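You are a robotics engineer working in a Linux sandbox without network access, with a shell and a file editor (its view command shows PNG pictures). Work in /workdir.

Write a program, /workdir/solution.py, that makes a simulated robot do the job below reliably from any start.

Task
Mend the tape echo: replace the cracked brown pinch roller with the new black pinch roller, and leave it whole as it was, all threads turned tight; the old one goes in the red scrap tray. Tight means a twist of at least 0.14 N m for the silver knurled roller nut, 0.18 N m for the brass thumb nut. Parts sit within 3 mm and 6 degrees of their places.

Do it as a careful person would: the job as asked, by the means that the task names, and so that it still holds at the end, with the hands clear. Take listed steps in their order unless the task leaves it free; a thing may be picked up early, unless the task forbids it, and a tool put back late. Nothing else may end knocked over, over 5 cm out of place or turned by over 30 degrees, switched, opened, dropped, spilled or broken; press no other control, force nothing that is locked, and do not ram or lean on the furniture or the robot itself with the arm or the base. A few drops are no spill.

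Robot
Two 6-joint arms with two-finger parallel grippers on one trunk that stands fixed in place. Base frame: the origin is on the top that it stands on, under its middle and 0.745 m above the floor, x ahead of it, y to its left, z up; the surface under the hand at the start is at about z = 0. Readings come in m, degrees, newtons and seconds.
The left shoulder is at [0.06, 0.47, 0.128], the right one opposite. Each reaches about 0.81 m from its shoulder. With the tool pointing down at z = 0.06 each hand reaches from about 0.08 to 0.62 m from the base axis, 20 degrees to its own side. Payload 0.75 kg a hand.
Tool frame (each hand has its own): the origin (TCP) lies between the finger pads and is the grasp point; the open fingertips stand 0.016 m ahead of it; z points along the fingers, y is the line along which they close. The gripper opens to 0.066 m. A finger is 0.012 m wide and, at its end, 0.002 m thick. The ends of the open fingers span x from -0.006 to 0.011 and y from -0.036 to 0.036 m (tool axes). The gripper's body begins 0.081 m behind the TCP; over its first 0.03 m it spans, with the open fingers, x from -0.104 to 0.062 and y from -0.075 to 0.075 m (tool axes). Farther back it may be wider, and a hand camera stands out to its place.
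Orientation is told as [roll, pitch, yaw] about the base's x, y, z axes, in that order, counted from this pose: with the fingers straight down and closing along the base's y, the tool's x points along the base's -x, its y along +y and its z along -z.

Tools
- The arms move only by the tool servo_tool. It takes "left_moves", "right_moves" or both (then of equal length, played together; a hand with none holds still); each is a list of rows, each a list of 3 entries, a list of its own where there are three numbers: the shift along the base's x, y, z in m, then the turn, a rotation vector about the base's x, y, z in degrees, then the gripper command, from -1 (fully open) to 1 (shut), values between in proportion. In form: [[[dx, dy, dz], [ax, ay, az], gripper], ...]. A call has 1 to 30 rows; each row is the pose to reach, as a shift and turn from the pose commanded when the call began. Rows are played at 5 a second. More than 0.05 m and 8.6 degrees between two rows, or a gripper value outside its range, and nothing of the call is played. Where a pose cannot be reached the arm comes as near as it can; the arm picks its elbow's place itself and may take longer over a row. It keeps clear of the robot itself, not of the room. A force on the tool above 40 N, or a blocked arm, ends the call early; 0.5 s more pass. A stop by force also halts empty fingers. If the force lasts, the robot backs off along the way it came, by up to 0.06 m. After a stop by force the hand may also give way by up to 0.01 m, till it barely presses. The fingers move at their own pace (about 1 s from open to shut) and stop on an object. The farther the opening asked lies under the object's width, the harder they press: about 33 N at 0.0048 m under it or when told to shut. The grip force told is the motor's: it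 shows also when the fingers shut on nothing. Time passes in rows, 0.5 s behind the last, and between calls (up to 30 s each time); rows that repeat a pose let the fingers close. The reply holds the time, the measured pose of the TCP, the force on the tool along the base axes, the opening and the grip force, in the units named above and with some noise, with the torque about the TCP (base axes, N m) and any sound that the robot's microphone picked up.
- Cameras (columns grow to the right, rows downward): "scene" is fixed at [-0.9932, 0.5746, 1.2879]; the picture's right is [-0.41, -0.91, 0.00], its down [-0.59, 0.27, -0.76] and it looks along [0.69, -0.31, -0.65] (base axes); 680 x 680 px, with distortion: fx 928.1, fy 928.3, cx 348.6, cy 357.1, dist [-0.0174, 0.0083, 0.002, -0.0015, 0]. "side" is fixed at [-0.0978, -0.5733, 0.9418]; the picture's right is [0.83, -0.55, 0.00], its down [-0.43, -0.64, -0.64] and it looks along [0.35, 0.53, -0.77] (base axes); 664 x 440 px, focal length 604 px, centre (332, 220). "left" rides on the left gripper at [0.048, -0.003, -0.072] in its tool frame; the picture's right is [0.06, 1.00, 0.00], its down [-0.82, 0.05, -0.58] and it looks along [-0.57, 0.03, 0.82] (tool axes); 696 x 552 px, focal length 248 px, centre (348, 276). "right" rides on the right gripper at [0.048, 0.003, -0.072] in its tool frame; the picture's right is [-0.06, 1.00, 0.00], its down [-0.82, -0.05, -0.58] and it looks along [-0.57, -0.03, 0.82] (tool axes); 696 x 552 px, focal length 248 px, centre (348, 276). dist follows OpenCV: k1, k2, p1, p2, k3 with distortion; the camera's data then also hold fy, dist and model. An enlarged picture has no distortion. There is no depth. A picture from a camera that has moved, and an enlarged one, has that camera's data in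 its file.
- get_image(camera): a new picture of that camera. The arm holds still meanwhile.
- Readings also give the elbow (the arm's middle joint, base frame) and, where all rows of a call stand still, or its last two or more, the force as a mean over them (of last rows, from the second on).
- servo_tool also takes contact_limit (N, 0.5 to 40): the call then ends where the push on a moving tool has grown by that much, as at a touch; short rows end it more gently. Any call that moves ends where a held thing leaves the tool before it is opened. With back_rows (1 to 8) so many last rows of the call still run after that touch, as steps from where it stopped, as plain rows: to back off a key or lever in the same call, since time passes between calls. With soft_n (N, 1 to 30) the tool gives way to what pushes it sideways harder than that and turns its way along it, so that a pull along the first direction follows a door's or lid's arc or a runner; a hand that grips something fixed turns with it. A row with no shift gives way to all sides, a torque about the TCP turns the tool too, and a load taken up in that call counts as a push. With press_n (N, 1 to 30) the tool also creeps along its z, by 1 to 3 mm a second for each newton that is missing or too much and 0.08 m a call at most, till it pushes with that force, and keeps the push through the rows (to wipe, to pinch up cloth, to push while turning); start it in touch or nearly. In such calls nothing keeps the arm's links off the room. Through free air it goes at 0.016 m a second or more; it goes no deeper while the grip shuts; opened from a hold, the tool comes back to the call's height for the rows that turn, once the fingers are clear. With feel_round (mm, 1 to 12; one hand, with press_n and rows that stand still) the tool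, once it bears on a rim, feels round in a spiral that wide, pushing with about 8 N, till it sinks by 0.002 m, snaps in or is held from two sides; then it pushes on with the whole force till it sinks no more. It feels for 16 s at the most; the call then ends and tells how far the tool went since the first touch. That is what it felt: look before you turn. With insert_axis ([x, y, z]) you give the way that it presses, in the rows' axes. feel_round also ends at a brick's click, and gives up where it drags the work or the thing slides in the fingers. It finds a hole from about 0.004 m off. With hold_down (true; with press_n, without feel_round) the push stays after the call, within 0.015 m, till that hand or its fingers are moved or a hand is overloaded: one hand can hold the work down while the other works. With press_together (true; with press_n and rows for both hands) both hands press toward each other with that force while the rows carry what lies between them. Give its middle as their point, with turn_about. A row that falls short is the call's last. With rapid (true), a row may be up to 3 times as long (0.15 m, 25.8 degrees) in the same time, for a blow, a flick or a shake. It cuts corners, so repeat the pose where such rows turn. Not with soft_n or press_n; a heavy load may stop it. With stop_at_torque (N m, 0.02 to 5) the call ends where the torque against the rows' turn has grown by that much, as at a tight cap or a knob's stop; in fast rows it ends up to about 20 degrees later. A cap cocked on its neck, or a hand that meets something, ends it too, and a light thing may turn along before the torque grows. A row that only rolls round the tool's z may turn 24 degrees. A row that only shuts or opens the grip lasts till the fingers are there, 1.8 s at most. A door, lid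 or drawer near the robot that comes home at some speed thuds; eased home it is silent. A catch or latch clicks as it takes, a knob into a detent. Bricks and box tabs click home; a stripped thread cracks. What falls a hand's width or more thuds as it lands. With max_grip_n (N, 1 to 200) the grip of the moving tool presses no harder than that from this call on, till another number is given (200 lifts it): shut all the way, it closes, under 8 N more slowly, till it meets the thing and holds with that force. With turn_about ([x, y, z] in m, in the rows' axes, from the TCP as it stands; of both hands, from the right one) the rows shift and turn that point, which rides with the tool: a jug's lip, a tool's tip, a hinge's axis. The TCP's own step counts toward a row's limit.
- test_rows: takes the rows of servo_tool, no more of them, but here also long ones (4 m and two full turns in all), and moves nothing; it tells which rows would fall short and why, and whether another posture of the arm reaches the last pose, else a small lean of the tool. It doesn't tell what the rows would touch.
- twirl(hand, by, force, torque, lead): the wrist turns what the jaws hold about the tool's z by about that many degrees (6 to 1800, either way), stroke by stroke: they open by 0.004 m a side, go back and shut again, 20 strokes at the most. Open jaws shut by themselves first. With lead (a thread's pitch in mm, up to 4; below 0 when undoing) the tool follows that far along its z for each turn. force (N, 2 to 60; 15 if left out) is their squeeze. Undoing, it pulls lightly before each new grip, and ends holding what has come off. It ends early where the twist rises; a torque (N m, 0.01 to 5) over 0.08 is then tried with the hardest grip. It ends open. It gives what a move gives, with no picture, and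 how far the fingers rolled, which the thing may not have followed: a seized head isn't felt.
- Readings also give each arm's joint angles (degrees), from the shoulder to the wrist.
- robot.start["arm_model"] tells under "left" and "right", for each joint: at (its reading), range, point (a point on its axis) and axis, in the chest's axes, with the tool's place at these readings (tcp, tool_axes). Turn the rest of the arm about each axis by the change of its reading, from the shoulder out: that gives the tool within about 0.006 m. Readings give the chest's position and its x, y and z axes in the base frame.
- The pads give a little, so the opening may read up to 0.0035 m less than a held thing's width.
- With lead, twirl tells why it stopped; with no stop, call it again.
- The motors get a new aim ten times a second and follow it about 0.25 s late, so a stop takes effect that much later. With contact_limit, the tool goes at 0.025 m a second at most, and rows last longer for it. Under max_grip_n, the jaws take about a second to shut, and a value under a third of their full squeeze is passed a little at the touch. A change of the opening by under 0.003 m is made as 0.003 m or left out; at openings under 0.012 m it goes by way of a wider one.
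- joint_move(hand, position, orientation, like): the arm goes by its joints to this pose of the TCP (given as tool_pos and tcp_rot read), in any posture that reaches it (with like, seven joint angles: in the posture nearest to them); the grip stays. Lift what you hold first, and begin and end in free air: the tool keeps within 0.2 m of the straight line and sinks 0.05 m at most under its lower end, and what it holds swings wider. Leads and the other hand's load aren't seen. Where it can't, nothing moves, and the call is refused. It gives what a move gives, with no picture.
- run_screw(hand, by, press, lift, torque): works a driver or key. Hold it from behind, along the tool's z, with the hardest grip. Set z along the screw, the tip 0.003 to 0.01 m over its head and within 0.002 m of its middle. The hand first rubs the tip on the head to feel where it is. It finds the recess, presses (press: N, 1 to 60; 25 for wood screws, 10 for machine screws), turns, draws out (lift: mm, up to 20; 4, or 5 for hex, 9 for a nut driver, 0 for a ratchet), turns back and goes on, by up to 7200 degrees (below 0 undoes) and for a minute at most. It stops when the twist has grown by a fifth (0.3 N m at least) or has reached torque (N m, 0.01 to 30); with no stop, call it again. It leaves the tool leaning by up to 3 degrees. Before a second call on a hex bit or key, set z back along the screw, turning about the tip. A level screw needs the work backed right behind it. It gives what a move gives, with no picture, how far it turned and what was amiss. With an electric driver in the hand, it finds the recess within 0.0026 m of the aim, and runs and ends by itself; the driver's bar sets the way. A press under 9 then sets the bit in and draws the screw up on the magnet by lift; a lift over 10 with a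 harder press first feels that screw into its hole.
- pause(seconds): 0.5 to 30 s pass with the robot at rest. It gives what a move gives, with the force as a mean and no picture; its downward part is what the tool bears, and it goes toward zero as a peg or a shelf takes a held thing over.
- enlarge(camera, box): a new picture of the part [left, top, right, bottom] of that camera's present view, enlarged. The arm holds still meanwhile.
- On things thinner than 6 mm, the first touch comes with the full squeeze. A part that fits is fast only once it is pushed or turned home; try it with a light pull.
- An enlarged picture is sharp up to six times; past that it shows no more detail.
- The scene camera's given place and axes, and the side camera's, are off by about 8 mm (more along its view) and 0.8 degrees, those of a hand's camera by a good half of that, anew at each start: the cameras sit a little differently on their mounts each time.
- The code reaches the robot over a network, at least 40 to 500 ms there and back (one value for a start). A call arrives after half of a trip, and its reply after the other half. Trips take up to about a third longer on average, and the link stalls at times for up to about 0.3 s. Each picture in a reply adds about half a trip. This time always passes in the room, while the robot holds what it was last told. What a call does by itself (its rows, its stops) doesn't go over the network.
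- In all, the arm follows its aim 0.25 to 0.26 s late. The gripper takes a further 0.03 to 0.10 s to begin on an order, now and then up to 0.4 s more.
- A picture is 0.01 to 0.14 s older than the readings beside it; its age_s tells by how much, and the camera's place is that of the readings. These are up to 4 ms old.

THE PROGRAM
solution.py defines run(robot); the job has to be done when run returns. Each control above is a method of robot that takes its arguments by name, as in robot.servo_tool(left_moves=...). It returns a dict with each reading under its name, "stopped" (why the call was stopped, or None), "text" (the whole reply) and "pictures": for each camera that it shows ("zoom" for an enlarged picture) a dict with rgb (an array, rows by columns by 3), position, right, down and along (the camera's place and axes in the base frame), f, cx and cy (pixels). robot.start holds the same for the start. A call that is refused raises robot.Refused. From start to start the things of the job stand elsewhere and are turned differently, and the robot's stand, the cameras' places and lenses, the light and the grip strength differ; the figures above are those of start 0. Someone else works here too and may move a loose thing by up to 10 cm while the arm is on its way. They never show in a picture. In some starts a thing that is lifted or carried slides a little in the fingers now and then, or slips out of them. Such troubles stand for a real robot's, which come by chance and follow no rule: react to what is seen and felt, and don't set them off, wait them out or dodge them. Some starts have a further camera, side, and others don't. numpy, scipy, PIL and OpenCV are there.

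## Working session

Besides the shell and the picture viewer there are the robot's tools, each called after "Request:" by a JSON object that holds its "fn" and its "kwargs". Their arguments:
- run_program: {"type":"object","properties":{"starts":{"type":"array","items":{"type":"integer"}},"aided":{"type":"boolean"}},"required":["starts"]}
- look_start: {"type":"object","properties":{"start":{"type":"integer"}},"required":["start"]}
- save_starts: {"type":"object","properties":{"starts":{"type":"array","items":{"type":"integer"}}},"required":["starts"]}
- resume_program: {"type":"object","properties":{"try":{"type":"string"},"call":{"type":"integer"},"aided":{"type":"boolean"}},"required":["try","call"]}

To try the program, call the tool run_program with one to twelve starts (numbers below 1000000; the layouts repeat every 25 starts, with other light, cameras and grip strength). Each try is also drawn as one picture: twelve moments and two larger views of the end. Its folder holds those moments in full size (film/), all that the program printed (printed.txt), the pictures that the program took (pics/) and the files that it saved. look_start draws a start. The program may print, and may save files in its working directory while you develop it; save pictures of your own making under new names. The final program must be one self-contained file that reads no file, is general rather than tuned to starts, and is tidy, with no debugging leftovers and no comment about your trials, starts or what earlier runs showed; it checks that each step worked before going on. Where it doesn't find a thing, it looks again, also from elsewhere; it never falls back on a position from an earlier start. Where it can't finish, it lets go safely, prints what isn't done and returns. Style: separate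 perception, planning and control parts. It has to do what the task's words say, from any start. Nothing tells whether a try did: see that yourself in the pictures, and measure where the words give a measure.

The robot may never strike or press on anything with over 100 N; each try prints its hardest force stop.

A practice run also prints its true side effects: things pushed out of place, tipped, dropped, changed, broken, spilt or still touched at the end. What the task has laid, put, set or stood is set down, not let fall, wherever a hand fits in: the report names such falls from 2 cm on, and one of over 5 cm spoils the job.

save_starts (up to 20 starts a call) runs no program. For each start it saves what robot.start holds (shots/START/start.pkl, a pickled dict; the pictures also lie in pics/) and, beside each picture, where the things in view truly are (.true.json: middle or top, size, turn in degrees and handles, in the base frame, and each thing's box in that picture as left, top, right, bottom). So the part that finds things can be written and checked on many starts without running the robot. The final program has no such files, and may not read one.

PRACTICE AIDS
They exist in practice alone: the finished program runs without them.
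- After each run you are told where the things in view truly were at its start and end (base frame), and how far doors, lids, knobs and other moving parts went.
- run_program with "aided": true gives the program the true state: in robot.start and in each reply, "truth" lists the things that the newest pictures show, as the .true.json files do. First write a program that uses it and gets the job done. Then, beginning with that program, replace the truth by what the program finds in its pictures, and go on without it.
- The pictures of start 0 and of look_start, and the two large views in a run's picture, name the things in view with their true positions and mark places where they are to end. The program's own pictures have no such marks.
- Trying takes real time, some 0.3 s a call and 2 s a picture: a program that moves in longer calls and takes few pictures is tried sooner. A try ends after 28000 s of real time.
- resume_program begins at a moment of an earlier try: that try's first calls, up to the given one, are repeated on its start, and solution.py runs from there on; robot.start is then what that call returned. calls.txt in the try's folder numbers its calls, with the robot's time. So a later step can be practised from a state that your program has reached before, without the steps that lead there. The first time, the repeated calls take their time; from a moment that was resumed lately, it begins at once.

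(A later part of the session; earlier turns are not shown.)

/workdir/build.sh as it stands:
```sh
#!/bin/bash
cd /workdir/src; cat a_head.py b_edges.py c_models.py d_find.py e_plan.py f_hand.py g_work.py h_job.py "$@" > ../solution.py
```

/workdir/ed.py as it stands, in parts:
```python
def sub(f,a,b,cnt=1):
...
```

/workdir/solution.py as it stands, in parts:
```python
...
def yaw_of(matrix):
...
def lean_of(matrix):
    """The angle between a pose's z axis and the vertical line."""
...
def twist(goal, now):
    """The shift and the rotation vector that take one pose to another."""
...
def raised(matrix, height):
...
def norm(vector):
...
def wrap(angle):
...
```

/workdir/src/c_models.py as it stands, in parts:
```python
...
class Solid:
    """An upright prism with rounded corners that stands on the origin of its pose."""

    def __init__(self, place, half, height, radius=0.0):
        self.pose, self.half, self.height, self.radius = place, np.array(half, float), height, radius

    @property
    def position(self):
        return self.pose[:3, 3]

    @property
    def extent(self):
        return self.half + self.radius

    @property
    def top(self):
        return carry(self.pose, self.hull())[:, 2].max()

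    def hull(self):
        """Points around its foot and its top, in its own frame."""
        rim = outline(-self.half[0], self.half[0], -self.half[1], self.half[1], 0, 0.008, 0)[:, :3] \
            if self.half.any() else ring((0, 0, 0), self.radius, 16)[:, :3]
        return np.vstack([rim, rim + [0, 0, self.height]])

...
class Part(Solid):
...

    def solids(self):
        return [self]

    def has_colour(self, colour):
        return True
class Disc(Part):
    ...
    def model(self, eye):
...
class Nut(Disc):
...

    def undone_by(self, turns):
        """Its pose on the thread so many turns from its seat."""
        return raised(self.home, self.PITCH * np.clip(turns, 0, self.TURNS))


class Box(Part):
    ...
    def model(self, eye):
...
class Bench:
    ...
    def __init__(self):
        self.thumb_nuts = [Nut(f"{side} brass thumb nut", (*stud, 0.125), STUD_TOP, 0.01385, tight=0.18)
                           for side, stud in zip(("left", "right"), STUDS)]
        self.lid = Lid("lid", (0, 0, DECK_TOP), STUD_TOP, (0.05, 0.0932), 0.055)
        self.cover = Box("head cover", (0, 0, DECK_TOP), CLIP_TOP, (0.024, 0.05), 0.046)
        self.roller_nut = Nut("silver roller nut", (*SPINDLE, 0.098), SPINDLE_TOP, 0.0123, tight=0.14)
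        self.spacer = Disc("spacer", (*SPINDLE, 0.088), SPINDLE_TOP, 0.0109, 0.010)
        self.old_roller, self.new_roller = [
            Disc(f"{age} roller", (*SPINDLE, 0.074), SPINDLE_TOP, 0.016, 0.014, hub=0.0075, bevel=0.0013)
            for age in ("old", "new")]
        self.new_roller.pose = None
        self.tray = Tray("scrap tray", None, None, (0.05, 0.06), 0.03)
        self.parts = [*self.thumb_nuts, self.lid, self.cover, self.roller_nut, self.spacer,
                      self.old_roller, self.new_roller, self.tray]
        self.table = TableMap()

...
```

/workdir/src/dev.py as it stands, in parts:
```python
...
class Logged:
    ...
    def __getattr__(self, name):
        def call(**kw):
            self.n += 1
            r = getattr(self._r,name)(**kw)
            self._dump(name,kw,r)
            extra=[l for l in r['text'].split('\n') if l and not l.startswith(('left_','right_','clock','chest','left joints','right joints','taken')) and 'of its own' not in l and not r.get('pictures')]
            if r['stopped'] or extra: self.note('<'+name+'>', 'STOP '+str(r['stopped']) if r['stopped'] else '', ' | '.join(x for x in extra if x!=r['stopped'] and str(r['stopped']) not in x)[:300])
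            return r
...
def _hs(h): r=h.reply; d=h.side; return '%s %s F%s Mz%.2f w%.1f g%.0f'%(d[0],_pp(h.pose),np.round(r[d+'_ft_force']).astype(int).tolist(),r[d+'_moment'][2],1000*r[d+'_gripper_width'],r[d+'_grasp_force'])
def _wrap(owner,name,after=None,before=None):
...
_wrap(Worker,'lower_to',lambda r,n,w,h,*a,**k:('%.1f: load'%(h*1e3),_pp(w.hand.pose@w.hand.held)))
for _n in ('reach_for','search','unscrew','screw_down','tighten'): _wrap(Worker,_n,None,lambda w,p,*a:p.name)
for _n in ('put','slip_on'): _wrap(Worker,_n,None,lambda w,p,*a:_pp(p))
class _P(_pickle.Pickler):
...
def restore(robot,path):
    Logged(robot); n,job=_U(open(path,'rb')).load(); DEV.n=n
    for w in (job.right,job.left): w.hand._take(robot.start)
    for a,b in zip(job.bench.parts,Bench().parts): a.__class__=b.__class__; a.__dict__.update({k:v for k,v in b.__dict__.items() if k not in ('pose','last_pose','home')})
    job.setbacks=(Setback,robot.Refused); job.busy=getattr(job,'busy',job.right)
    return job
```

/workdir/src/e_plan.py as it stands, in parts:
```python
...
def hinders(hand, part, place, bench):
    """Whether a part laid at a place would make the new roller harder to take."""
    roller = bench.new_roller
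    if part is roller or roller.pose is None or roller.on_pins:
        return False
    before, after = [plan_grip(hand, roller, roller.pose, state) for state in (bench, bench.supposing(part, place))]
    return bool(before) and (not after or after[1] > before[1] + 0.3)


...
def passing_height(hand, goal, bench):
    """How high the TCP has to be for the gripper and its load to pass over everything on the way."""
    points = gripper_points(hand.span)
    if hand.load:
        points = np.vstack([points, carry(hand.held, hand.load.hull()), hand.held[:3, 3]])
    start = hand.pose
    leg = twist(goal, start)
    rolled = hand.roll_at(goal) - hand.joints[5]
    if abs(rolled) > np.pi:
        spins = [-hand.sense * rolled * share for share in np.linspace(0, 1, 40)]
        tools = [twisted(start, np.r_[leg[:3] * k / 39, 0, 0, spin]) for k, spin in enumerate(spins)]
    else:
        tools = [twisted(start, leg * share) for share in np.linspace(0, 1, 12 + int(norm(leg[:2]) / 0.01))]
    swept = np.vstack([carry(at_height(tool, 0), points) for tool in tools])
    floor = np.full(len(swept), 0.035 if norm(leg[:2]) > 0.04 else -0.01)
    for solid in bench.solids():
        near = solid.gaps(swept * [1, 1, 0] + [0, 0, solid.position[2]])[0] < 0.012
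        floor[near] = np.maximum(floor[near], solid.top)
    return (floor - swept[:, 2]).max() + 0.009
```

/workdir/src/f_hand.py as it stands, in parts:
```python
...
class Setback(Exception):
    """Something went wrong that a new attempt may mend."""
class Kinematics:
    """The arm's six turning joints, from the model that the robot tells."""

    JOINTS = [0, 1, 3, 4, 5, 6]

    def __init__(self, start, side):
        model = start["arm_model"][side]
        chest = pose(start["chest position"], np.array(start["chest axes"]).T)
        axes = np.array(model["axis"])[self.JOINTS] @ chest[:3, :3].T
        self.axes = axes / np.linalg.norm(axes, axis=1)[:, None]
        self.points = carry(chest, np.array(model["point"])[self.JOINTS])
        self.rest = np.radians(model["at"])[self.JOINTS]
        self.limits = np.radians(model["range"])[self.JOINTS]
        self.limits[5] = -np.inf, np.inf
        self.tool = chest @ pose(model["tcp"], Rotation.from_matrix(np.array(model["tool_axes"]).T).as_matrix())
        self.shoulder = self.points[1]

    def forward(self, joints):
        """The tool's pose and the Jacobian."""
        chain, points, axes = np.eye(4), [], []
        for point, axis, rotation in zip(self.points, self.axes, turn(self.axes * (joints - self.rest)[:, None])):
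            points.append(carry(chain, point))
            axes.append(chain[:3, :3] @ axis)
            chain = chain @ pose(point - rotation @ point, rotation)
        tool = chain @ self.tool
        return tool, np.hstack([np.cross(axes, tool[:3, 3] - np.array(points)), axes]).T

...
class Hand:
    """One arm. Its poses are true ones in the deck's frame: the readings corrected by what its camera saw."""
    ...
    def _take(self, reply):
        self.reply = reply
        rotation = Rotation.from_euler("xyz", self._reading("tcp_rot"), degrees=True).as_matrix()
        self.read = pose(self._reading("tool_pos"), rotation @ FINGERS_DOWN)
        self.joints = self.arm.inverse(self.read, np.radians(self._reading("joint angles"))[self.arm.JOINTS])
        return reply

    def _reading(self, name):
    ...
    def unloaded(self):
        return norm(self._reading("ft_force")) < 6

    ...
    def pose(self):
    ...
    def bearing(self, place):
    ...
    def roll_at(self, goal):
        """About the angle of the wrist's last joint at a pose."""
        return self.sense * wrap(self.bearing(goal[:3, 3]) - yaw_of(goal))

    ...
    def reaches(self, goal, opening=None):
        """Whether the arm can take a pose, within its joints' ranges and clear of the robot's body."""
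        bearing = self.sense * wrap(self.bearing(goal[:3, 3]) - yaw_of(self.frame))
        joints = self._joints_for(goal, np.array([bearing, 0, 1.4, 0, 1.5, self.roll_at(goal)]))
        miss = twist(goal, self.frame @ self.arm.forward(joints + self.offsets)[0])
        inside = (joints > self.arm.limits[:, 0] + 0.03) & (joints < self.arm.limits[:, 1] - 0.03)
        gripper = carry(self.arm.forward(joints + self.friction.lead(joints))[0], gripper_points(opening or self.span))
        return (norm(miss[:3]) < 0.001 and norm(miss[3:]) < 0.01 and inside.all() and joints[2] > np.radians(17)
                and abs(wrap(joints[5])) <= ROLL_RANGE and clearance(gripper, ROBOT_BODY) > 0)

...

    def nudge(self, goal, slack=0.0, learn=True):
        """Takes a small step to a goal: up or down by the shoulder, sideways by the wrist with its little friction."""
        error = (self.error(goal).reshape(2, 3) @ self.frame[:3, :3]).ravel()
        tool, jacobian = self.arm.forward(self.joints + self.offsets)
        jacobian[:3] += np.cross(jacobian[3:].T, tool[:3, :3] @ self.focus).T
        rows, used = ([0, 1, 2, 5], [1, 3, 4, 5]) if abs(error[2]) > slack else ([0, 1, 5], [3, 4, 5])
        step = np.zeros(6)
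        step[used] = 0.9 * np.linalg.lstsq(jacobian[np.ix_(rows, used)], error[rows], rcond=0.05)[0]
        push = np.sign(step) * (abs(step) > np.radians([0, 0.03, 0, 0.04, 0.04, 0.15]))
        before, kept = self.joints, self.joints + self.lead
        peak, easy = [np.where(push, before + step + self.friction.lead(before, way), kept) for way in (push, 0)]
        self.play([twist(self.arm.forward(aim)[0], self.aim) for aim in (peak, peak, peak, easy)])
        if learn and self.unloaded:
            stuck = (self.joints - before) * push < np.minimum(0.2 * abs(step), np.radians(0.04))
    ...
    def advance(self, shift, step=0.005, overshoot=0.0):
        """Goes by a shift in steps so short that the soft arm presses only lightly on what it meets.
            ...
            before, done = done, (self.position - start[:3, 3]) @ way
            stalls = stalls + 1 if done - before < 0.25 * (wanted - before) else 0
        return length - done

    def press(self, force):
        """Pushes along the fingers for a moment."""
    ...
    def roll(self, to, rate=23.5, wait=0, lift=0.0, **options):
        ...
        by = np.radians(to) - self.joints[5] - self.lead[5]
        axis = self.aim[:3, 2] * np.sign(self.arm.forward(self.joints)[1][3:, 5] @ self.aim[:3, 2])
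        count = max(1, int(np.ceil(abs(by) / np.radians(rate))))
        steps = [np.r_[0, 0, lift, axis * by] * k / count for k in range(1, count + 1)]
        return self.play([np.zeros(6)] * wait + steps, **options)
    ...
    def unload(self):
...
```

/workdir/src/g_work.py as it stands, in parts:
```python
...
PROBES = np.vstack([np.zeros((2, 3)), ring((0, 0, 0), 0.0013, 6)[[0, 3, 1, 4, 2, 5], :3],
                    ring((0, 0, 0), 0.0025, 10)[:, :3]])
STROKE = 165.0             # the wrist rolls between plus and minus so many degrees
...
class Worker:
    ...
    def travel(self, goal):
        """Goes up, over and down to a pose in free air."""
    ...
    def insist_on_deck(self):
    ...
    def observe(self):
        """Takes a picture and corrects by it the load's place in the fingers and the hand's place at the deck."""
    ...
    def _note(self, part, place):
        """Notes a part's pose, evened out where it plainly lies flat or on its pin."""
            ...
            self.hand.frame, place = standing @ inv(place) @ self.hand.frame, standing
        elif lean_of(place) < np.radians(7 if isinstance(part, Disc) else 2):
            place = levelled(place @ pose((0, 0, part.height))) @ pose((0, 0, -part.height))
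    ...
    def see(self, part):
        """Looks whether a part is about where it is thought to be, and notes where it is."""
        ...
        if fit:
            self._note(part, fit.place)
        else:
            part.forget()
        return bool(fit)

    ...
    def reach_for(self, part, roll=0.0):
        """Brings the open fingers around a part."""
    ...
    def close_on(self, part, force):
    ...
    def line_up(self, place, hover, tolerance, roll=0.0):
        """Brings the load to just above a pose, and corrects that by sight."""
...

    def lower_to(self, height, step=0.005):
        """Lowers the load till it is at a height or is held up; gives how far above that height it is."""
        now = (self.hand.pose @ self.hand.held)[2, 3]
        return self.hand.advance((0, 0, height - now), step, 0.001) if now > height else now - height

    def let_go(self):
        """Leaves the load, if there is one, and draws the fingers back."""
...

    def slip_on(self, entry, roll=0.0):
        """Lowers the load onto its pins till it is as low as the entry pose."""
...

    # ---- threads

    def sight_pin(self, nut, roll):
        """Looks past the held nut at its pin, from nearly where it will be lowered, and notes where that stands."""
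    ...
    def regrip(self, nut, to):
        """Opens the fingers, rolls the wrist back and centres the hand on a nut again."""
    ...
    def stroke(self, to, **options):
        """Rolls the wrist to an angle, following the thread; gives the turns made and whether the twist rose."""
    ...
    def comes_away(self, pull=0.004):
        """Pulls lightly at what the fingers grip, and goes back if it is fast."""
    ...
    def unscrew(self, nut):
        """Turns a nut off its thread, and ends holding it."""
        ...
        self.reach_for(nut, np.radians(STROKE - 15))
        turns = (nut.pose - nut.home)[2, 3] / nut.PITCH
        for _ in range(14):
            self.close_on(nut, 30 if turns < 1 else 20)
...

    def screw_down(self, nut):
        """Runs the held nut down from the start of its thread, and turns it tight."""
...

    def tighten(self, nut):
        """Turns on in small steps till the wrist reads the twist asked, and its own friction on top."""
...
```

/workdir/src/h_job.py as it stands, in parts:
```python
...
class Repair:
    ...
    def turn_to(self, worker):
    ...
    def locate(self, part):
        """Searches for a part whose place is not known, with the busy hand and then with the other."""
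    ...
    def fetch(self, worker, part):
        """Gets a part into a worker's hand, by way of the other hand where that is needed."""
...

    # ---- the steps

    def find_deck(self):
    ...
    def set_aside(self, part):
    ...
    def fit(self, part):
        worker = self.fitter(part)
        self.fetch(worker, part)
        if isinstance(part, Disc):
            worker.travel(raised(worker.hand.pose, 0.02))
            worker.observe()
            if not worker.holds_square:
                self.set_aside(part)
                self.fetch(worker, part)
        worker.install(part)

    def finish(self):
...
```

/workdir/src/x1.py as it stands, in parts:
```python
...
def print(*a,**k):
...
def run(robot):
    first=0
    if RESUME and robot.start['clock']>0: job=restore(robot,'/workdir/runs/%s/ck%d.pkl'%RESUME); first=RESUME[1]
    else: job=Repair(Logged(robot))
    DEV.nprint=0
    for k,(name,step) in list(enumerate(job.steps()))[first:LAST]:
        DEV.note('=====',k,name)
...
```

```bash
cd /workdir && for r in runs/02[13]_*; do awk '/===== 1 /,/===== 3 /' $r/trace.txt | grep -B1 -E "_note (new roller|scrap)" | grep -v "^--" | cut -d' ' -f3- | tr '\n' ' ' | sed 's/fit_in//g; s/_note//g; s/new roller//g; s/scrap tray/T/g' | cut -c1-220; echo; done; grep -h -B1 "_note" runs/02[13]_*/trace.txt | grep fit_in | sed -E 's/.*fit_in ([a-z ]+) \[.*s([0-9.]+) d.*/\2 \1/' | sort -n | head -20
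```

```text
   [-0.6 0.7 5.4 -0.8 -0.5 -0.0] m82 s0.93 d1.2    (60.8 -204.5 9.4 y-0 l0.0)    T [-8.0 1.0 -9.9 7.6 -6.4 -3.8] m111 s0.79 d0.9    T (-114.4 325.4 0.0 y27 l0.0) 

   [2.3 4.2 7.1 1.3 0.4 0.0] m89 s0.83 d0.9    (-180.4 -219.7 11.1 y-0 l0.0)    T [-0.5 -4.0 -11.3 -2.6 7.7 -4.3] m100 s0.91 d1.2    T (18.8 326.2 0.0 y-34 l0.0) 

   [0.0 -4.1 6.1 32.0 -0.0 0.0] m97 s0.91 d0.9    (-128.0 -218.6 12.2 y0 l0.0)    T [6.1 -4.7 -17.0 -7.1 -6.4 7.4] m88 s0.80 d1.1    T (126.2 262.2 0.0 y-43 l0.0) 

    [1.5 2.9 2.2 -1.7 -4.1 0.0] m82 s0.75 d1.1     (18.7 -269.1 10.8 y4 l33.5)    T [-2.7 -2.3 -11.1 -1.2 -0.4 -2.7] m101 s0.92 d1.0    T (-182.7 283.8 0.0 y37 l0.0) 

   [2.1 0.4 1.5 0.2 -2.9 -0.0] m84 s0.78 d0.9    (-257.0 -187.2 9.5 y5 l33.8)    T [-5.7 -9.3 -11.4 5.3 -4.7 -1.2] m120 s0.89 d0.8    T (114.8 285.7 0.0 y-21 l0.0) 

   [1.7 2.2 3.7 0.4 -0.2 0.0] m102 s0.97 d0.7    (-87.1 -249.0 7.7 y0 l0.0)    T [-4.4 1.9 -14.1 5.6 -1.7 -3.9] m121 s0.86 d0.7    T (5.7 317.9 0.0 y-34 l0.0) 

   [0.2 0.3 5.0 -1.0 -0.4 -0.0] m83 s0.94 d1.2    (60.3 -204.5 9.0 y-0 l0.0)   T [-7.2 5.1 -14.4 2.3 -6.5 -3.9] m152 s0.92 d0.7   T (-114.5 326.3 0.0 y26 l0.0) 

   [4.6 3.5 3.5 0.6 32.1 0.0] m101 s0.94 d1.0    (-101.5 -310.1 10.3 y0 l0.0)   T [-7.0 -3.4 -19.9 -0.4 -3.1 -4.9] m104 s0.95 d1.0   T (-14.3 295.4 0.0 y5 l0.0) 

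   [2.4 -0.3 2.5 -2.8 -3.0 0.0] m89 s0.83 d0.8    (65.5 -307.5 9.9 y3 l31.8)   T [-3.8 -3.2 -21.7 -0.4 3.8 -3.4] m107 s0.97 d0.9   T (-18.8 277.2 0.0 y37 l0.0) 

   [2.0 -12.7 18.7 -1.5 2.5 -0.0] m73 s0.68 d0.7    (-1.7 98.9 88.7 y0 l0.0)   T [-3.6 2.5 -14.6 3.0 -3.9 -0.4] m104 s0.95 d0.9   T (-144.2 286.5 0.0 y40 l0.0) 

   [2.1 0.9 -1.5 -28.4 1.3 0.0] m102 s0.97 d0.7    (-82.2 -224.7 4.4 y7 l23.5)   T [-2.2 -6.2 -14.4 -3.0 -10.2 -0.6] m98 s0.89 d1.3   T (138.6 189.1 0.0 y-41 l0.0) 

   [1.7 0.4 1.8 0.2 -2.8 -0.0] m85 s0.79 d0.9    (-257.4 -187.7 9.6 y5 l33.7)   T [-6.6 -6.4 -14.1 -4.4 -6.7 -0.4] m96 s0.87 d1.1   T (113.0 284.0 0.0 y-21 l0.0) 

0.68 new roller
0.69 left brass thumb nut
0.72 scrap tray
0.75 new roller
0.76 old roller
0.78 left brass thumb nut
0.78 lid
0.78 lid
0.78 new roller
0.78 spacer
0.79 left brass thumb nut
0.79 left brass thumb nut
0.79 new roller
0.79 old roller
0.79 right brass thumb nut
0.79 right brass thumb nut
0.79 right brass thumb nut
0.79 scrap tray
0.79 silver roller nut
0.79 silver roller nut
```

```bash
cd /workdir && cp -r src old/src_023 && cat > e1.py <<'E'
from ed import sub
# 1. mirror the left arm
sub('f_hand.py','''    """The arm's six turning joints, from the model that the robot tells."""

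    JOINTS = [0, 1, 3, 4, 5, 6]
''','''    """The arm's six turning joints, from the model that the robot tells.

    The left arm mirrors the right one; its angles are counted so that both turn the same way.
    """

    JOINTS = [0, 1, 3, 4, 5, 6]
''')
sub('f_hand.py','''        axes = np.array(model["axis"])[self.JOINTS] @ chest[:3, :3].T
''','''        self.senses = np.array([-1, 1, 1, -1, 1, -1]) if side == "left" else np.ones(6)
        axes = np.array(model["axis"])[self.JOINTS] @ chest[:3, :3].T * self.senses[:, None]
''')
sub('f_hand.py','''        self.rest = np.radians(model["at"])[self.JOINTS]
        self.limits = np.radians(model["range"])[self.JOINTS]
''','''        self.rest = self.angles(model["at"])
        self.limits = np.sort([self.angles(ends) for ends in np.transpose(model["range"])], axis=0).T
''')
sub('f_hand.py','''    def forward(self, joints):
''','''    def angles(self, readings):
        return np.radians(readings)[self.JOINTS] * self.senses

    def forward(self, joints):
''')
sub('f_hand.py','np.radians(self._reading("joint angles"))[self.arm.JOINTS])','self.arm.angles(self._reading("joint angles")))')
sub('f_hand.py','''    @property
    def sense(self):
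        """The left arm mirrors the right one."""
        return 1 if self.side == "right" else -1

''','')
sub('f_hand.py','return self.sense * wrap(self.bearing(goal[:3, 3]) - yaw_of(goal))','return wrap(self.bearing(goal[:3, 3]) - yaw_of(goal))')
sub('f_hand.py','bearing = self.sense * wrap(','bearing = wrap(')
sub('e_plan.py','[-hand.sense * rolled * share','[-rolled * share')
sub('f_hand.py','''        axis = self.aim[:3, 2] * np.sign(self.arm.forward(self.joints)[1][3:, 5] @ self.aim[:3, 2])
''','')
sub('f_hand.py','np.r_[0, 0, lift, axis * by]','np.r_[0, 0, lift, self.aim[:3, 2] * by]')
# 2. advance stops on force
sub('f_hand.py','''    @property
    def torque(self):''','''    @property
    def force(self):
        """The force on the tool along the deck's axes."""
        return self.frame[:3, :3] @ self._reading("ft_force")

    @property
    def torque(self):''')
sub('f_hand.py','return norm(self._reading("ft_force")) < 6','return norm(self.force) < 6')
sub('f_hand.py','''            stalls = stalls + 1 if done - before < 0.25 * (wanted - before) else 0
''','''            share = (done - before) / (wanted - before)
            if share < 0.5 and self.force @ way < -10:
                break
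            stalls = stalls + 1 if share < 0.25 else 0
''')
# 3. bear down
sub('f_hand.py','def nudge(self, goal, slack=0.0, learn=True):','def nudge(self, goal, slack=0.0, learn=True, relax=True):')
sub('f_hand.py','for way in (push, 0)]','for way in (push, 0 if relax else push)]')
sub('f_hand.py','''    def press(self, force):''','''    def bear_down(self, depth):
        """Leans on what is under the hand, so that it follows that far down if it gives way."""
        self.nudge(raised(self.pose, -depth), learn=False, relax=False)

    def press(self, force):''')
s=open('src/g_work.py').read()
a=s.index('    def slip_on('); b=s.index('    # ---- threads')
s=s[:a]+'''    def probes(self, roll=0.0):
        """Lowers the load at its pins again and again, each time a little elsewhere; yields when it sinks in."""
        part = self.hand.load
        for aside in PROBES:
            self.line_up(pose(aside) @ part.home, part.perch - part.home[2, 3] + 0.0025, 0.0003, roll)
            self.insist_on_deck()
            if isinstance(part, Nut) and not self.holds_square:
                raise Setback(f"the {part.name} has tipped in the fingers")
            if self.lower_to(part.perch - 0.005, 0.003) < 0.0032:
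                yield
        raise Setback(f"the {part.name} does not go on")

    def slip_on(self, height):
        """Lowers the load onto its pins till it is at a height."""
        for _ in self.probes():
            if self.lower_to(height, 0.007) < 0.002:
                return

    def install(self, part):
        """Puts a part in its own place, makes it fast and looks that it sits there."""
        if isinstance(part, Nut):
            if self.hand.load:
                self.start_thread(part)
            else:
                self.reach_for(part)
            self.screw_down(part)
        elif part is self.bench.cover:
            self.slip_on(part.home[2, 3] + 0.0025)
            self.hand.press(28)
        else:
            self.slip_on(part.home[2, 3])
        self.let_go()
        if not (self.see(part) and part.at_home):
            raise Setback(f"the {part.name} is not in its place")

'''+s[b:]
a=s.index('    def screw_down('); b=s.index('    def tighten(')
s=s[:a]+'''    def start_thread(self, nut):
        """Sets the held nut on its pin and turns it till it stays there."""
        hand, roll = self.hand, np.radians(15 - STROKE)
        self.sight_pin(nut, roll)
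        for _ in self.probes(roll):
            hand.bear_down(0.004)
            made, _ = self.stroke(STROKE, may_stop=True, stop_at_torque=0.1)
            if self.load_height < nut.perch - 0.0046 or not self.comes_away():
                hand.unload().pose = nut.undone_by(nut.TURNS - made)
                return

    def screw_down(self, nut):
        """Runs a nut down its thread and turns it tight; takes it off again if it binds."""
        turns = nut.turns
        for _ in range(12):
            nut.pose = nut.undone_by(turns)
            self.regrip(nut, -STROKE)
            self.close_on(nut, 20)
            if turns > nut.TURNS - 2:
                self.hand.bear_down(0.003)
            made, stiff = self.stroke(STROKE, rate=23.5 if turns > 2 else 12, may_stop=True, stop_at_torque=0.1)
            turns -= made
            if stiff and turns < 2.4 and self.tighten(nut):
                nut.pose = nut.home
                return
        self.let_go()
        self.unscrew(nut)
        raise Setback(f"the {nut.name} does not get tight")

'''+s[b:]
open('src/g_work.py','w').write(s)
sub('g_work.py','turns = (nut.pose - nut.home)[2, 3] / nut.PITCH\n','turns = nut.turns\n')
sub('g_work.py','''        now = (self.hand.pose @ self.hand.held)[2, 3]
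        return self.hand.advance((0, 0, height - now), step, 0.001) if now > height else now - height
''','''        above = self.load_height - height
        return self.hand.advance((0, 0, -above), step, 0.001) if above > 0 else above
''')
sub('g_work.py','''    def lower_to(self''','''    @property
    def load_height(self):
        return (self.hand.pose @ self.hand.held)[2, 3]

    def lower_to(self''')
sub('c_models.py','''    def solids(self):
        return [self]

    def has_colour''','''    @property
    def perch(self):
        """Its height when it rests on the tips of its pins."""
        return self.pin_top - self.mouth[2]

    def solids(self):
        return [self]

    def has_colour''')
sub('c_models.py','''    def undone_by(self, turns):''','''    @property
    def on_thread(self):
        return self.on_pins and self.position[2] < self.perch - 0.003

    @property
    def turns(self):
        """How many turns it is from its seat."""
        return (self.pose - self.home)[2, 3] / self.PITCH

    def undone_by(self, turns):''')
sub('h_job.py','''        self.fetch(worker, part)
        if isinstance(part, Disc):
            worker.travel(raised(worker.hand.pose, 0.02))
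            worker.observe()
            if not worker.holds_square:
                self.set_aside(part)
                self.fetch(worker, part)
        worker.install(part)
''','''        if part is not self.busy.hand.load:
            self.locate(part)
        if not (isinstance(part, Nut) and part.on_thread):
            self.fetch_square(worker, part)
        self.turn_to(worker).install(part)
''')
sub('h_job.py','''    # ---- the steps
''','''    def fetch_square(self, worker, part):
        """Fetches a part; a disc that sits askew in the fingers is laid down flat and taken again."""
        self.fetch(worker, part)
        if isinstance(part, Disc):
            worker.travel(raised(worker.hand.pose, 0.02))
            worker.observe()
            if not worker.holds_square:
                self.set_aside(part)
                self.fetch(worker, part)

    # ---- the steps
''')
# 4. boxes that sit on their pins are at home; discs are not taken at a wrong depth
sub('g_work.py','''        elif lean_of(place) < np.radians(7''','''        elif isinstance(part, Box) and (abs(twist(place, part.home)) < np.repeat([0.004, 0.0015, 0.05], [2, 1, 3])).all():
            place = part.home
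        elif lean_of(place) < np.radians(7''')
sub('g_work.py','''            if fit:
                self._note(part, fit.place)
                return True
''','''            if fit and (isinstance(part, Box) or abs(fit.place - guess)[2, 3] < 0.012):
                self._note(part, fit.place)
                return True
''')
# dev
sub('dev.py',"for _n in ('put','slip_on'):","_wrap(Worker,'slip_on',None,lambda w,h:'')\n_wrap(Hand,'bear_down',lambda r,n,h,*a,**k:(_hs(h),))\nfor _n in ('put',):")
sub('dev.py',"'screw_down','tighten')","'screw_down','tighten','start_thread')")
sub('dev.py',"    for w in (job.right,job.left): w.hand._take(robot.start)\n","""    for w in (job.right,job.left):
        h=w.hand
        if not hasattr(h.arm,'senses'):
            a=h.arm; s=a.senses=np.array([-1,1,1,-1,1,-1]) if h.side=='left' else np.ones(6)
            a.axes=a.axes*s[:,None]; a.rest=a.rest*s; a.limits=np.sort(a.limits*s[:,None],1); h.offsets=h.offsets*s; h.friction.state[:,0]*=s
        h._take(robot.start)
""")
sub('x1.py',"""job=restore(robot,'/workdir/runs/%s/ck%d.pkl'%RESUME); first=RESUME[1]""","""
        at=RESUME[min(RESUME,key=lambda c:abs(c-robot.start['clock']))]
        job=restore(robot,'/workdir/runs/%s/ck%d.pkl'%at[:2]); first=at[1]; last=at[2]""")
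sub('x1.py',"    first=0\n","    first=0; last=LAST\n")
sub('x1.py',"[first:LAST]","[first:last]")
E
python3 e1.py && cat > src/res.py <<'E'
RESUME={1249:('023_start2',16,None),1092:('023_start1',15,None),90:('023_start0',3,5)}
VERBOSE=True
LAST=None
ATTEMPTS=4
E
sed -i "s/and 'of its own' not in l and/and 'of its own' not in l and 'stops so far' not in l and/" src/dev.py
./build.sh dev.py res.py x1.py && python3 -c "
import pickle,numpy as np
exec(open('solution.py').read())
s=pickle.load(open('shots/0/start.pkl','rb'))
class R: start=s
for side in ('left','right'):
    h=Hand(R,side); print(np.degrees(h.joints).round(1),np.degrees(h.arm.limits).round(0).tolist(),np.degrees(h.roll_at(h.pose)).round(1),np.degrees(h.bearing(h.position)).round(1),h.reaches(h.pose), (h.arm.forward(h.joints)[1][3:,5]@h.pose[:3,2]).round(2))
"
```

```text
Traceback (most recent call last):
  File "<string>", line 7, in <module>
    h=Hand(R,side); print(np.degrees(h.joints).round(1),np.degrees(h.arm.limits).round(0).tolist(),np.degrees(h.roll_at(h.pose)).round(1),np.degrees(h.bearing(h.position)).round(1),h.reaches(h.pose), (h.arm.forward(h.joints)[1][3:,5]@h.pose[:3,2]).round(2))
                    ~~~~~^^^^^^^^^^^^^^^^^^^^^^^^^^^^^^^^^^^^^^^^^^^^^^^^^^^^^^^^^^^^^^^^^^^^^^^^^^^^^^^^^^^^^^^^^^^^^^^^^^^^^^^^^^^^^^^^^^^^^^^^^^^^^^^^^^^^^^^^^^^^^^^^^^^^^^^^^^^^^^^^^^^^^^^^^^^^^^^^^^^^^^^^^^^^^^^^^^^^^^^^^^^^^^^^^^^^^^^^^^^^^^^^^^^^^^^^
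  File "<string>", line 1984, in print
NameError: name 'DEV' is not defined
```

```bash
cd /workdir && python3 -c "
from rep import *
s=pickle.load(open('shots/0/start.pkl','rb'))
class R: start=s
for side in ('left','right'):
    h=Hand(R,side); print(np.degrees(h.joints).round(1),np.degrees(h.arm.limits).round(0).tolist(),np.degrees(h.roll_at(h.pose)).round(1),np.degrees(h.bearing(h.position)).round(1),h.reaches(h.pose), (h.arm.forward(h.joints)[1][3:,5]@h.pose[:3,2]).round(2))
"; grep -n "Tray" src/g_work.py; awk 'length>120 {print FILENAME": "FNR": "length}' src/[a-h]_*.py
```

```text
[-48.9  -2.1  71.3  -0.  111.5 -48.8] [[-175.0, 175.0], [-104.0, 70.0], [2.0, 178.0], [-175.0, 175.0], [-105.0, 126.0], [-inf, inf]] -48.8 -48.9 True 1.0
[ 61.7  37.5  18.7   0.  121.3  61.6] [[-175.0, 175.0], [-104.0, 70.0], [2.0, 178.0], [-175.0, 175.0], [-105.0, 126.0], [-inf, inf]] 61.6 61.7 True 1.0
169:        if isinstance(part, Tray):
src/f_hand.py: 317: 132
src/g_work.py: 172: 122
```

Request:
{"fn": "resume_program", "kwargs": {"try": "023_start2", "call": 698}}

```text
start 2: the program ran to its end; ended at 1403 s after 83 calls; force stops 2, the hardest at 43 N; side effects: none; picture: runs/024_start2/film.png
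truly, at the start (base frame, m): tape echo deck middle [0.206, -0.133, 0.069], turned -54.0 degrees; new black pinch roller middle [0.295, -0.347, 0.012], turned 110.0 degrees; green deck lid middle [0.226, -0.118, 0.109], turned -54.0 degrees; brass thumb nut middle [0.181, -0.057, 0.13], turned -54.0 degrees; brass thumb nut middle [0.271, -0.18, 0.131], turned -54.0 degrees; echo scrap top [0.222, 0.119, 0.004], turned -95.0 degrees; yellow tour t-shirt middle [0.357, 0.486, 0.031], its own corners (two of the hem, then the upper outer ends) [[0.368, 0.454, 0.009], [0.375, 0.48, 0.001], [0.443, 0.544, 0.001], [0.257, 0.458, 0.002]], the middle of its top edge [0.34, 0.529, 0.002], 21% lying open; tape echo leaflet middle [0.512, -0.323, 0.133], turned -83.0 degrees; spare part board middle [0.245, -0.4, 0.009], turned -90.0 degrees
truly, at the end (base frame, m): tape echo deck middle [0.207, -0.132, 0.069], turned -54.0 degrees; new black pinch roller middle [0.24, -0.138, 0.081], turned 168.0 degrees; green deck lid middle [0.226, -0.119, 0.109], turned -54.0 degrees; brass thumb nut middle [0.181, -0.057, 0.13], turned 13.0 degrees; brass thumb nut middle [0.271, -0.18, 0.131], turned -18.0 degrees; cracked brown pinch roller middle [0.219, 0.114, 0.011], turned -86.0 degrees; echo scrap top [0.217, 0.115, 0.004], turned -96.0 degrees; yellow tour t-shirt middle [0.357, 0.486, 0.031], its own corners (two of the hem, then the upper outer ends) [[0.368, 0.454, 0.009], [0.375, 0.48, 0.001], [0.443, 0.544, 0.001], [0.257, 0.458, 0.002]], the middle of its top edge [0.34, 0.529, 0.002], 21% lying open; spare part board middle [0.245, -0.4, 0.009], turned -90.0 degrees; tape echo leaflet middle [0.512, -0.323, 0.133], turned -83.0 degrees; red scrap tray middle [0.217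, 0.115, 0.015], turned -96.0 degrees
781 done
```

Request:
{"fn": "resume_program", "kwargs": {"try": "023_start1", "call": 659}}

```text
start 1: the program ran to its end; ended at 1477 s after 233 calls; force stops 0; side effects: none; picture: runs/025_start1/film.png
truly, at the start (base frame, m): tape echo deck middle [0.275, -0.13, 0.069], turned -80.0 degrees; new black pinch roller middle [0.253, -0.448, 0.017], turned -53.0 degrees; green deck lid middle [0.298, -0.126, 0.109], turned -80.0 degrees; brass thumb nut middle [0.285, -0.051, 0.13], turned -80.0 degrees; brass thumb nut middle [0.311, -0.201, 0.131], turned -80.0 degrees; echo scrap top [0.232, 0.162, 0.004], turned -75.0 degrees; red scrap tray middle [0.232, 0.162, 0.015], turned -75.0 degrees; spare part board middle [0.232, -0.421, 0.009], turned -105.0 degrees; tape echo leaflet middle [0.593, -0.345, 0.133], turned -93.0 degrees
truly, at the end (base frame, m): tape echo deck middle [0.275, -0.13, 0.069], turned -80.0 degrees; new black pinch roller middle [0.303, -0.15, 0.081], turned -10.0 degrees; green deck lid middle [0.297, -0.125, 0.109], turned -80.0 degrees; brass thumb nut middle [0.286, -0.051, 0.13], turned -50.0 degrees; brass thumb nut middle [0.311, -0.201, 0.131], turned -28.0 degrees; cracked brown pinch roller middle [0.232, 0.158, 0.011], turned -109.0 degrees; echo scrap top [0.233, 0.161, 0.004], turned -75.0 degrees; yellow tour t-shirt middle [0.357, 0.486, 0.031], its own corners (two of the hem, then the upper outer ends) [[0.368, 0.454, 0.009], [0.375, 0.48, 0.001], [0.443, 0.544, 0.001], [0.257, 0.458, 0.002]], the middle of its top edge [0.34, 0.529, 0.002], 21% lying open; spare part board middle [0.232, -0.421, 0.009], turned -105.0 degrees; tape echo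 leaflet middle [0.593, -0.345, 0.133], turned -93.0 degrees; red scrap tray middle [0.233, 0.161, 0.015], turned -75.0 degrees
892 done
```

Request:
{"fn": "resume_program", "kwargs": {"try": "023_start0", "call": 43}}

```text
start 0: the program ran to its end; ended at 342 s after 127 calls; force stops 0; side effects: none; picture: runs/026_start0/film.png
truly, at the start (base frame, m): tape echo deck middle [0.181, -0.021, 0.069], turned -105.0 degrees; new black pinch roller middle [0.212, -0.237, 0.017], turned 105.0 degrees; green deck lid middle [0.205, -0.027, 0.109], turned -105.0 degrees; brass thumb nut middle [0.224, 0.047, 0.13], turned -105.0 degrees; brass thumb nut middle [0.185, -0.1, 0.131], turned -105.0 degrees; echo scrap top [0.178, 0.313, 0.004], turned -78.0 degrees; tape echo leaflet middle [0.473, -0.26, 0.133], turned -72.0 degrees; red scrap tray middle [0.178, 0.313, 0.015], turned -78.0 degrees; spare part board middle [0.172, -0.24, 0.009], turned -81.0 degrees
truly, at the end (base frame, m): tape echo deck middle [0.181, -0.021, 0.069], turned -105.0 degrees; new black pinch roller middle [0.212, -0.237, 0.017], turned 105.0 degrees; green deck lid middle [0.205, -0.027, 0.109], turned -105.0 degrees; brass thumb nut middle [0.112, -0.067, 0.076], turned -132.0 degrees; brass thumb nut middle [0.096, -0.108, 0.076], turned 164.0 degrees; echo scrap top [0.178, 0.313, 0.004], turned -78.0 degrees; spare part board middle [0.172, -0.24, 0.009], turned -81.0 degrees; red scrap tray middle [0.178, 0.313, 0.015], turned -78.0 degrees; yellow tour t-shirt middle [0.307, 0.636, 0.031], its own corners (two of the hem, then the upper outer ends) [[0.318, 0.604, 0.009], [0.325, 0.63, 0.001], [0.393, 0.694, 0.001], [0.207, 0.609, 0.002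]], the middle of its top edge [0.29, 0.679, 0.002], 21% lying open; tape echo leaflet middle [0.473, -0.26, 0.133], turned -72.0 degrees
truly, parts that move: red floor lamp switch turns from -7 (shut) to 7 (open) degrees: 7 at the start, 7 to 7 on the way, 7 at the end
170 done
```

```bash
cd /workdir
for r in 024_start2 025_start1; do echo == $r; grep -E "=====|PRINT|lower_to|bear_down|stroke|comes_away|sight_pin|tighten|_note|STOP|heard" runs/$r/trace.txt | cut -c1-130; done
```

```text
== 024_start2
698 1249s  ===== 16 fit the left brass thumb nut
701 1254s   _note left brass thumb nut (-86.2 -62.8 70.0 y5 l0.0)
703 1256s   _note left brass thumb nut (-85.5 -62.9 70.0 y5 l0.0)
714 1277s   sight_pin (-0.9 74.3 125.0 y-0 l0.0)
731 1300s   lower_to 132.5: load (-0.9 74.4 135.1 y-165 l0.9)
732 1301s   bear_down r (-1.8 74.8 152.5 y-165 l0.9) F[0, 0, 8] Mz0.04 w25.9 g33
733 1304s   stroke 0.901 False
736 1309s   comes_away False r (-2.1 75.2 151.1 y-130 l0.4) F[0, 2, -2] Mz-0.01 w25.7 g33
741 1318s   bear_down r (-0.4 74.6 148.6 y-160 l0.1) F[-1, -3, 10] Mz0.02 w25.9 g19
742 1322s   stroke 0.914 False
749 1334s   bear_down r (-1.1 74.6 148.4 y-161 l0.3) F[-1, -4, 5] Mz-0.02 w26.2 g18
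750 1339s   stroke 0.912 False
757 1353s   stroke 0.912 False
761 1363s   stroke 0.914 False
765 1377s   stroke 0.915 False
769 1388s   <servo_tool> STOP stopped in row 21 (right hand): the torque grew by the amount asked; the commanded pose is now the m
769 1388s   stroke 0.616 True
769 1388s   >tighten left brass thumb nut
777 1396s  _note left brass thumb nut (-1.1 74.7 125.0 y0 l0.0)
778 1397s  ===== 17 take the hands away
781 1403s  PRINT done
== 025_start1
659 1092s  ===== 15 fit the right brass thumb nut
661 1096s   _note right brass thumb nut (-85.3 -110.6 70.0 y37 l0.0)
664 1099s   _note right brass thumb nut (-85.0 -110.5 70.0 y37 l0.0)
678 1122s   sight_pin (0.4 -78.5 125.0 y-0 l0.0)
697 1146s   lower_to 132.5: load (1.6 -78.9 134.9 y-180 l0.3)
698 1148s   bear_down r (1.1 -78.7 154.4 y-180 l0.3) F[-2, -3, 7] Mz0.03 w25.9 g33
699 1151s   stroke 0.851 False
701 1154s   comes_away True r (2.2 -78.8 157.8 y-127 l1.1) F[1, 1, -1] Mz0.01 w25.9 g33
726 1194s   lower_to 132.5: load (0.1 -78.1 132.9 y-180 l1.0)
727 1195s   bear_down r (0.3 -78.0 150.0 y-180 l1.3) F[-5, -4, 1] Mz-0.06 w25.9 g33
728 1200s   stroke 0.851 False
734 1209s   bear_down r (0.9 -78.5 149.1 y-158 l0.4) F[-4, -4, 6] Mz-0.02 w25.9 g19
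735 1213s   stroke 0.91 False
741 1222s   bear_down r (0.5 -78.6 147.9 y-157 l0.2) F[-3, -6, 6] Mz0.02 w25.9 g18
742 1228s   stroke 0.911 False
748 1241s   stroke 0.912 False
753 1251s   stroke 0.914 False
760 1269s   stroke 0.913 False
767 1285s   <servo_tool> STOP stopped in row 21 (right hand): the torque grew by the amount asked; the commanded pose is now the m
767 1285s   stroke 0.649 True
767 1285s   >tighten right brass thumb nut
779 1295s  _note right brass thumb nut (-0.8 -78.4 125.0 y-0 l0.0)
780 1296s  ===== 16 fit the left brass thumb nut
783 1300s   _note left brass thumb nut (-84.8 -62.7 70.0 y7 l0.0)
786 1304s   _note left brass thumb nut (-84.5 -60.6 70.0 y7 l0.0)
797 1323s   sight_pin (0.0 76.0 125.0 y-0 l0.0)
814 1344s   lower_to 132.5: load (0.7 77.4 137.4 y-165 l0.3)
843 1380s   lower_to 132.5: load (-0.4 74.5 132.7 y-165 l0.1)
844 1382s   bear_down r (-0.2 74.6 150.7 y-165 l0.2) F[-3, -6, -1] Mz0.02 w25.9 g33
845 1385s   stroke 0.85 False
852 1396s   bear_down r (0.1 75.1 148.2 y-142 l1.0) F[-2, -6, 4] Mz0.03 w25.9 g19
853 1400s   stroke 0.912 False
860 1411s   bear_down r (-0.1 75.1 148.6 y-142 l0.1) F[0, -1, 8] Mz-0.02 w26.3 g19
861 1416s   stroke 0.914 False
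866 1428s   stroke 0.914 False
872 1439s   stroke 0.913 False
876 1452s   stroke 0.914 False
880 1464s   <servo_tool> STOP stopped in row 23 (right hand): the torque grew by the amount asked; the commanded pose is now the m
880 1464s   stroke 0.671 True
880 1464s   >tighten left brass thumb nut
888 1471s  _note left brass thumb nut (0.1 74.8 125.0 y-0 l0.0)
889 1472s  ===== 17 take the hands away
892 1477s  PRINT done
```

```bash
cd /workdir && grep -E "=====|PRINT|lower_to|stroke|comes_away|_note|STOP|heard|reach" runs/026_start0/trace.txt | cut -c1-130; awk '/===== 9/,/===== 10/' runs/023_start2/trace.txt | grep -vE "stops so far|nudge|fit_in deck" | cut -c1-140 | tail -32
```

```text
43 90s  ===== 3 take off the left brass thumb nut
43 90s   >reach_for left brass thumb nut
46 100s    _note left brass thumb nut (0.7 76.8 125.0 y-0 l0.0)
49 104s    _note left brass thumb nut (0.1 76.3 125.0 y-0 l0.0)
61 124s   stroke 0.879 False
67 136s   stroke 0.914 False
71 145s   stroke 0.914 False
77 157s   stroke 0.913 False
81 166s   stroke 0.914 False
85 176s   stroke 0.914 False
91 188s   stroke 0.913 False
95 197s   stroke 0.915 False
96 199s   comes_away True l (1.0 75.4 154.9 y107 l0.7) F[2, -3, 0] Mz0.01 w26.0 g18
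106 219s   lower_to 69.5: load (-84.0 -59.8 72.2 y-13 l0.7)
109 222s   _note left brass thumb nut (-84.0 -60.9 73.7 y-13 l0.0)
110 224s  ===== 4 take off the right brass thumb nut
111 228s   >reach_for right brass thumb nut
113 232s    _note right brass thumb nut (-0.2 -76.2 125.0 y-0 l0.0)
117 237s    _note right brass thumb nut (-0.2 -76.2 125.0 y-0 l0.0)
122 247s   stroke 0.867 False
126 256s   stroke 0.915 False
130 265s   stroke 0.914 False
134 275s   stroke 0.914 False
138 284s   stroke 0.913 False
144 296s   stroke 0.914 False
150 308s   stroke 0.913 False
154 317s   stroke 0.915 False
155 319s   comes_away True r (-0.3 -76.4 155.0 y-107 l0.6) F[0, 0, -2] Mz0.02 w26.0 g19
166 338s   lower_to 69.5: load (-85.5 -110.6 70.0 y72 l0.1)
169 341s   _note right brass thumb nut (-85.2 -111.5 70.0 y72 l0.0)
170 342s  PRINT done
373 694s  >reach_for old roller
374 698s   travel 1 (30.1 112.2 138.0 y-115 l0.0) miss 1.8
375 698s   fit_in old roller [0.5 0.3 0.5 0.1 -0.5 -0.0] m102 s0.98 d0.5
375 698s   _note old roller (30.2 112.8 70.0 y45 l0.0)
376 701s   settle 1 [-0.6 0.4 -1.6 0.4 -0.1 -0.3]
377 701s   fit_in old roller [-0.6 -0.6 0.1 0.8 -0.7 0.0] m97 s0.95 d0.3
377 701s   _note old roller (30.2 111.9 70.0 y45 l0.0)
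379 704s   settle 2 [0.5 0.1 0.1 0.1 -0.7 -0.0]
381 708s   advance 2 of 16.9 left -1.4 l (29.8 112.7 86.6 y-115 l0.8) F[-1, 1, 0] Mz0.01 w44.0 g0
382 709s   settle 1 [-0.2 0.0 1.8 -0.1 -0.5 0.1]
383 711s  grip l (30.5 112.1 86.2 y-115 l0.5) F[0, -2, 0] Mz-0.02 w31.1 g23
385 714s  travel 2 (138.6 189.1 130.0 y-101 l0.0) miss 1.0
386 714s  fit_in old roller [-0.0 -0.3 0.0 0.3 -0.2 0.0] m81 s0.95 d0.1
386 714s  see_load held (-0.4 0.1 16.2 y-0 l0.0)
386 714s  fit_in scrap tray [-3.2 1.3 -7.3 1.0 0.1 -1.0] m71 s0.91 d0.3
386 714s  _note scrap tray (137.3 192.6 0.0 y-42 l0.0)
386 714s  >put (137.3 192.6 4.0 y-42 l0.0)
387 717s   travel 1 (137.3 193.0 40.2 y-102 l0.0) miss 1.1
388 717s   fit_in old roller [0.0 0.0 0.0 -0.4 0.9 -0.0] m78 s0.91 d0.1
388 717s   see_load held (-0.4 0.1 16.1 y-0 l0.0)
389 719s   settle 1 [-0.8 -0.7 -0.1 -0.1 0.0 -0.0]
390 719s   fit_in old roller [0.0 0.0 0.0 -0.7 0.9 -0.0] m77 s0.90 d0.1
390 719s   see_load held (-0.4 0.2 16.1 y-0 l0.0)
390 719s   line_up 4 load (138.1 193.3 16.1 y-102 l0.1)
393 724s   advance 3 of 20.1 left 14.4 l (137.3 191.1 26.5 y-102 l0.5) F[0, 2, 7] Mz-0.07 w31.1 g23
393 724s   lower_to -4.0: load (137.3 190.5 10.4 y-102 l0.5)
394 726s   grip l (136.8 191.1 26.6 y-102 l0.5) F[0, -1, 0] Mz0.01 w45.1 g0
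396 728s   fit_in old roller [-0.3 -5.9 1.0 -1.1 0.2 0.0] m94 s0.95 d0.5
396 728s   _note old roller (131.6 192.2 11.3 y-102 l0.0)
397 729s  grip r (-129.6 -314.0 300.7 y-36 l0.5) F[0, 0, 0] Mz-0.02 w43.5 g0
397 729s  CHECKPOINT 10
397 729s  ===== 10 fit the new roller
```

```bash
cd /workdir && for r in runs/02[13]_*; do awk '/===== 9/,/===== 10/' $r/trace.txt | grep -E "fit_in scrap|lower_to -4|_note old" | tail -3 | cut -d' ' -f3- | tr '\n' ' ' | sed 's/fit_in//g; s/_note//g; s/old roller//g; s/scrap tray/T/g' | cut -c1-200; echo; done; python3 - <<'E'
import json,glob
for s in (0,1,2,5,9):
    for f in glob.glob(f'/workdir/shots/{s}/**/*.true.json',recursive=True)[:9]:
        d=json.load(open(f))
        t=[x for x in (d if isinstance(d,list) else d.get('things',[])) if 'tray' in str(x.get('name'))]
        if t: print(s,t[0]); break
E
```

```text
  T [2.4 0.6 -7.2 2.0 0.1 0.3] m73 s0.91 d0.4   lower_to -4.0: load (21.3 323.8 9.6 y101 l0.9)     (21.3 324.7 8.7 y101 l0.0) 

  T [-4.0 -2.6 -9.9 0.4 2.2 -1.6] m77 s0.94 d0.4   lower_to -4.0: load (119.4 260.8 13.4 y-89 l0.6)     (120.4 261.1 12.7 y-89 l0.0) 

  T [-0.8 0.0 0.6 -0.1 -0.4 0.0] m67 s0.94 d0.7   lower_to -4.0: load (-182.2 280.7 13.3 y97 l1.3)     (-181.7 279.7 11.6 y97 l0.0) 

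  T [-0.2 -2.5 -6.8 0.7 2.1 -0.7] m69 s0.95 d1.1   lower_to -4.0: load (112.8 283.7 12.3 y-97 l0.2)     (112.5 284.1 12.0 y-96 l0.0) 

  T [6.2 -2.7 -3.4 0.3 1.1 1.2] m64 s0.90 d0.4   lower_to -4.0: load (9.8 312.6 8.8 y-78 l0.4)     (10.0 313.1 8.3 y-78 l0.0) 


  T [-4.8 3.5 4.3 1.2 1.1 -0.0] m68 s0.94 d0.7   lower_to -4.0: load (-19.8 296.8 8.4 y-70 l0.4)     (-19.5 297.0 8.8 y-70 l0.0) 

  T [2.2 5.8 2.9 1.3 -2.2 0.4] m70 s0.96 d0.6   lower_to -4.0: load (-19.0 283.7 11.9 y-38 l0.8)     (-19.1 284.3 13.1 y-38 l0.0) 

  T [1.1 -13.9 -4.4 6.3 4.4 -1.1] m63 s0.72 d0.9   lower_to -4.0: load (-136.3 275.9 6.7 y-37 l0.9)     (-137.4 277.3 6.3 y-37 l0.0) 

  T [-3.2 1.3 -7.3 1.0 0.1 -1.0] m71 s0.91 d0.3   lower_to -4.0: load (137.3 190.5 10.4 y-102 l0.5)     (131.6 192.2 11.3 y-102 l0.0) 

  T [0.8 0.3 -4.5 0.1 1.5 -1.1] m71 s0.97 d0.9   lower_to -4.0: load (112.0 282.4 8.3 y-96 l0.6)     (112.0 282.7 8.9 y-96 l0.0) 

0 {'name': 'red scrap tray', 'centre': [0.178, 0.313, 0.015], 'size': [0.12, 0.1, 0.03], 'yaw': -78.0, 'tilt': 0, 'foot_top_z': [0.0, 0.03], 'box': [171, 145, 242, 203]}
1 {'name': 'red scrap tray', 'centre': [0.232, 0.162, 0.015], 'size': [0.12, 0.1, 0.03], 'yaw': -75.0, 'tilt': 0, 'foot_top_z': [0.0, 0.03], 'box': [236, 217, 283, 247]}
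9 {'name': 'red scrap tray', 'centre': [0.151, 0.233, 0.015], 'size': [0.12, 0.1, 0.03], 'yaw': -106.0, 'tilt': 0, 'foot_top_z': [0.0, 0.03], 'box': [232, 174, 269, 211]}
```

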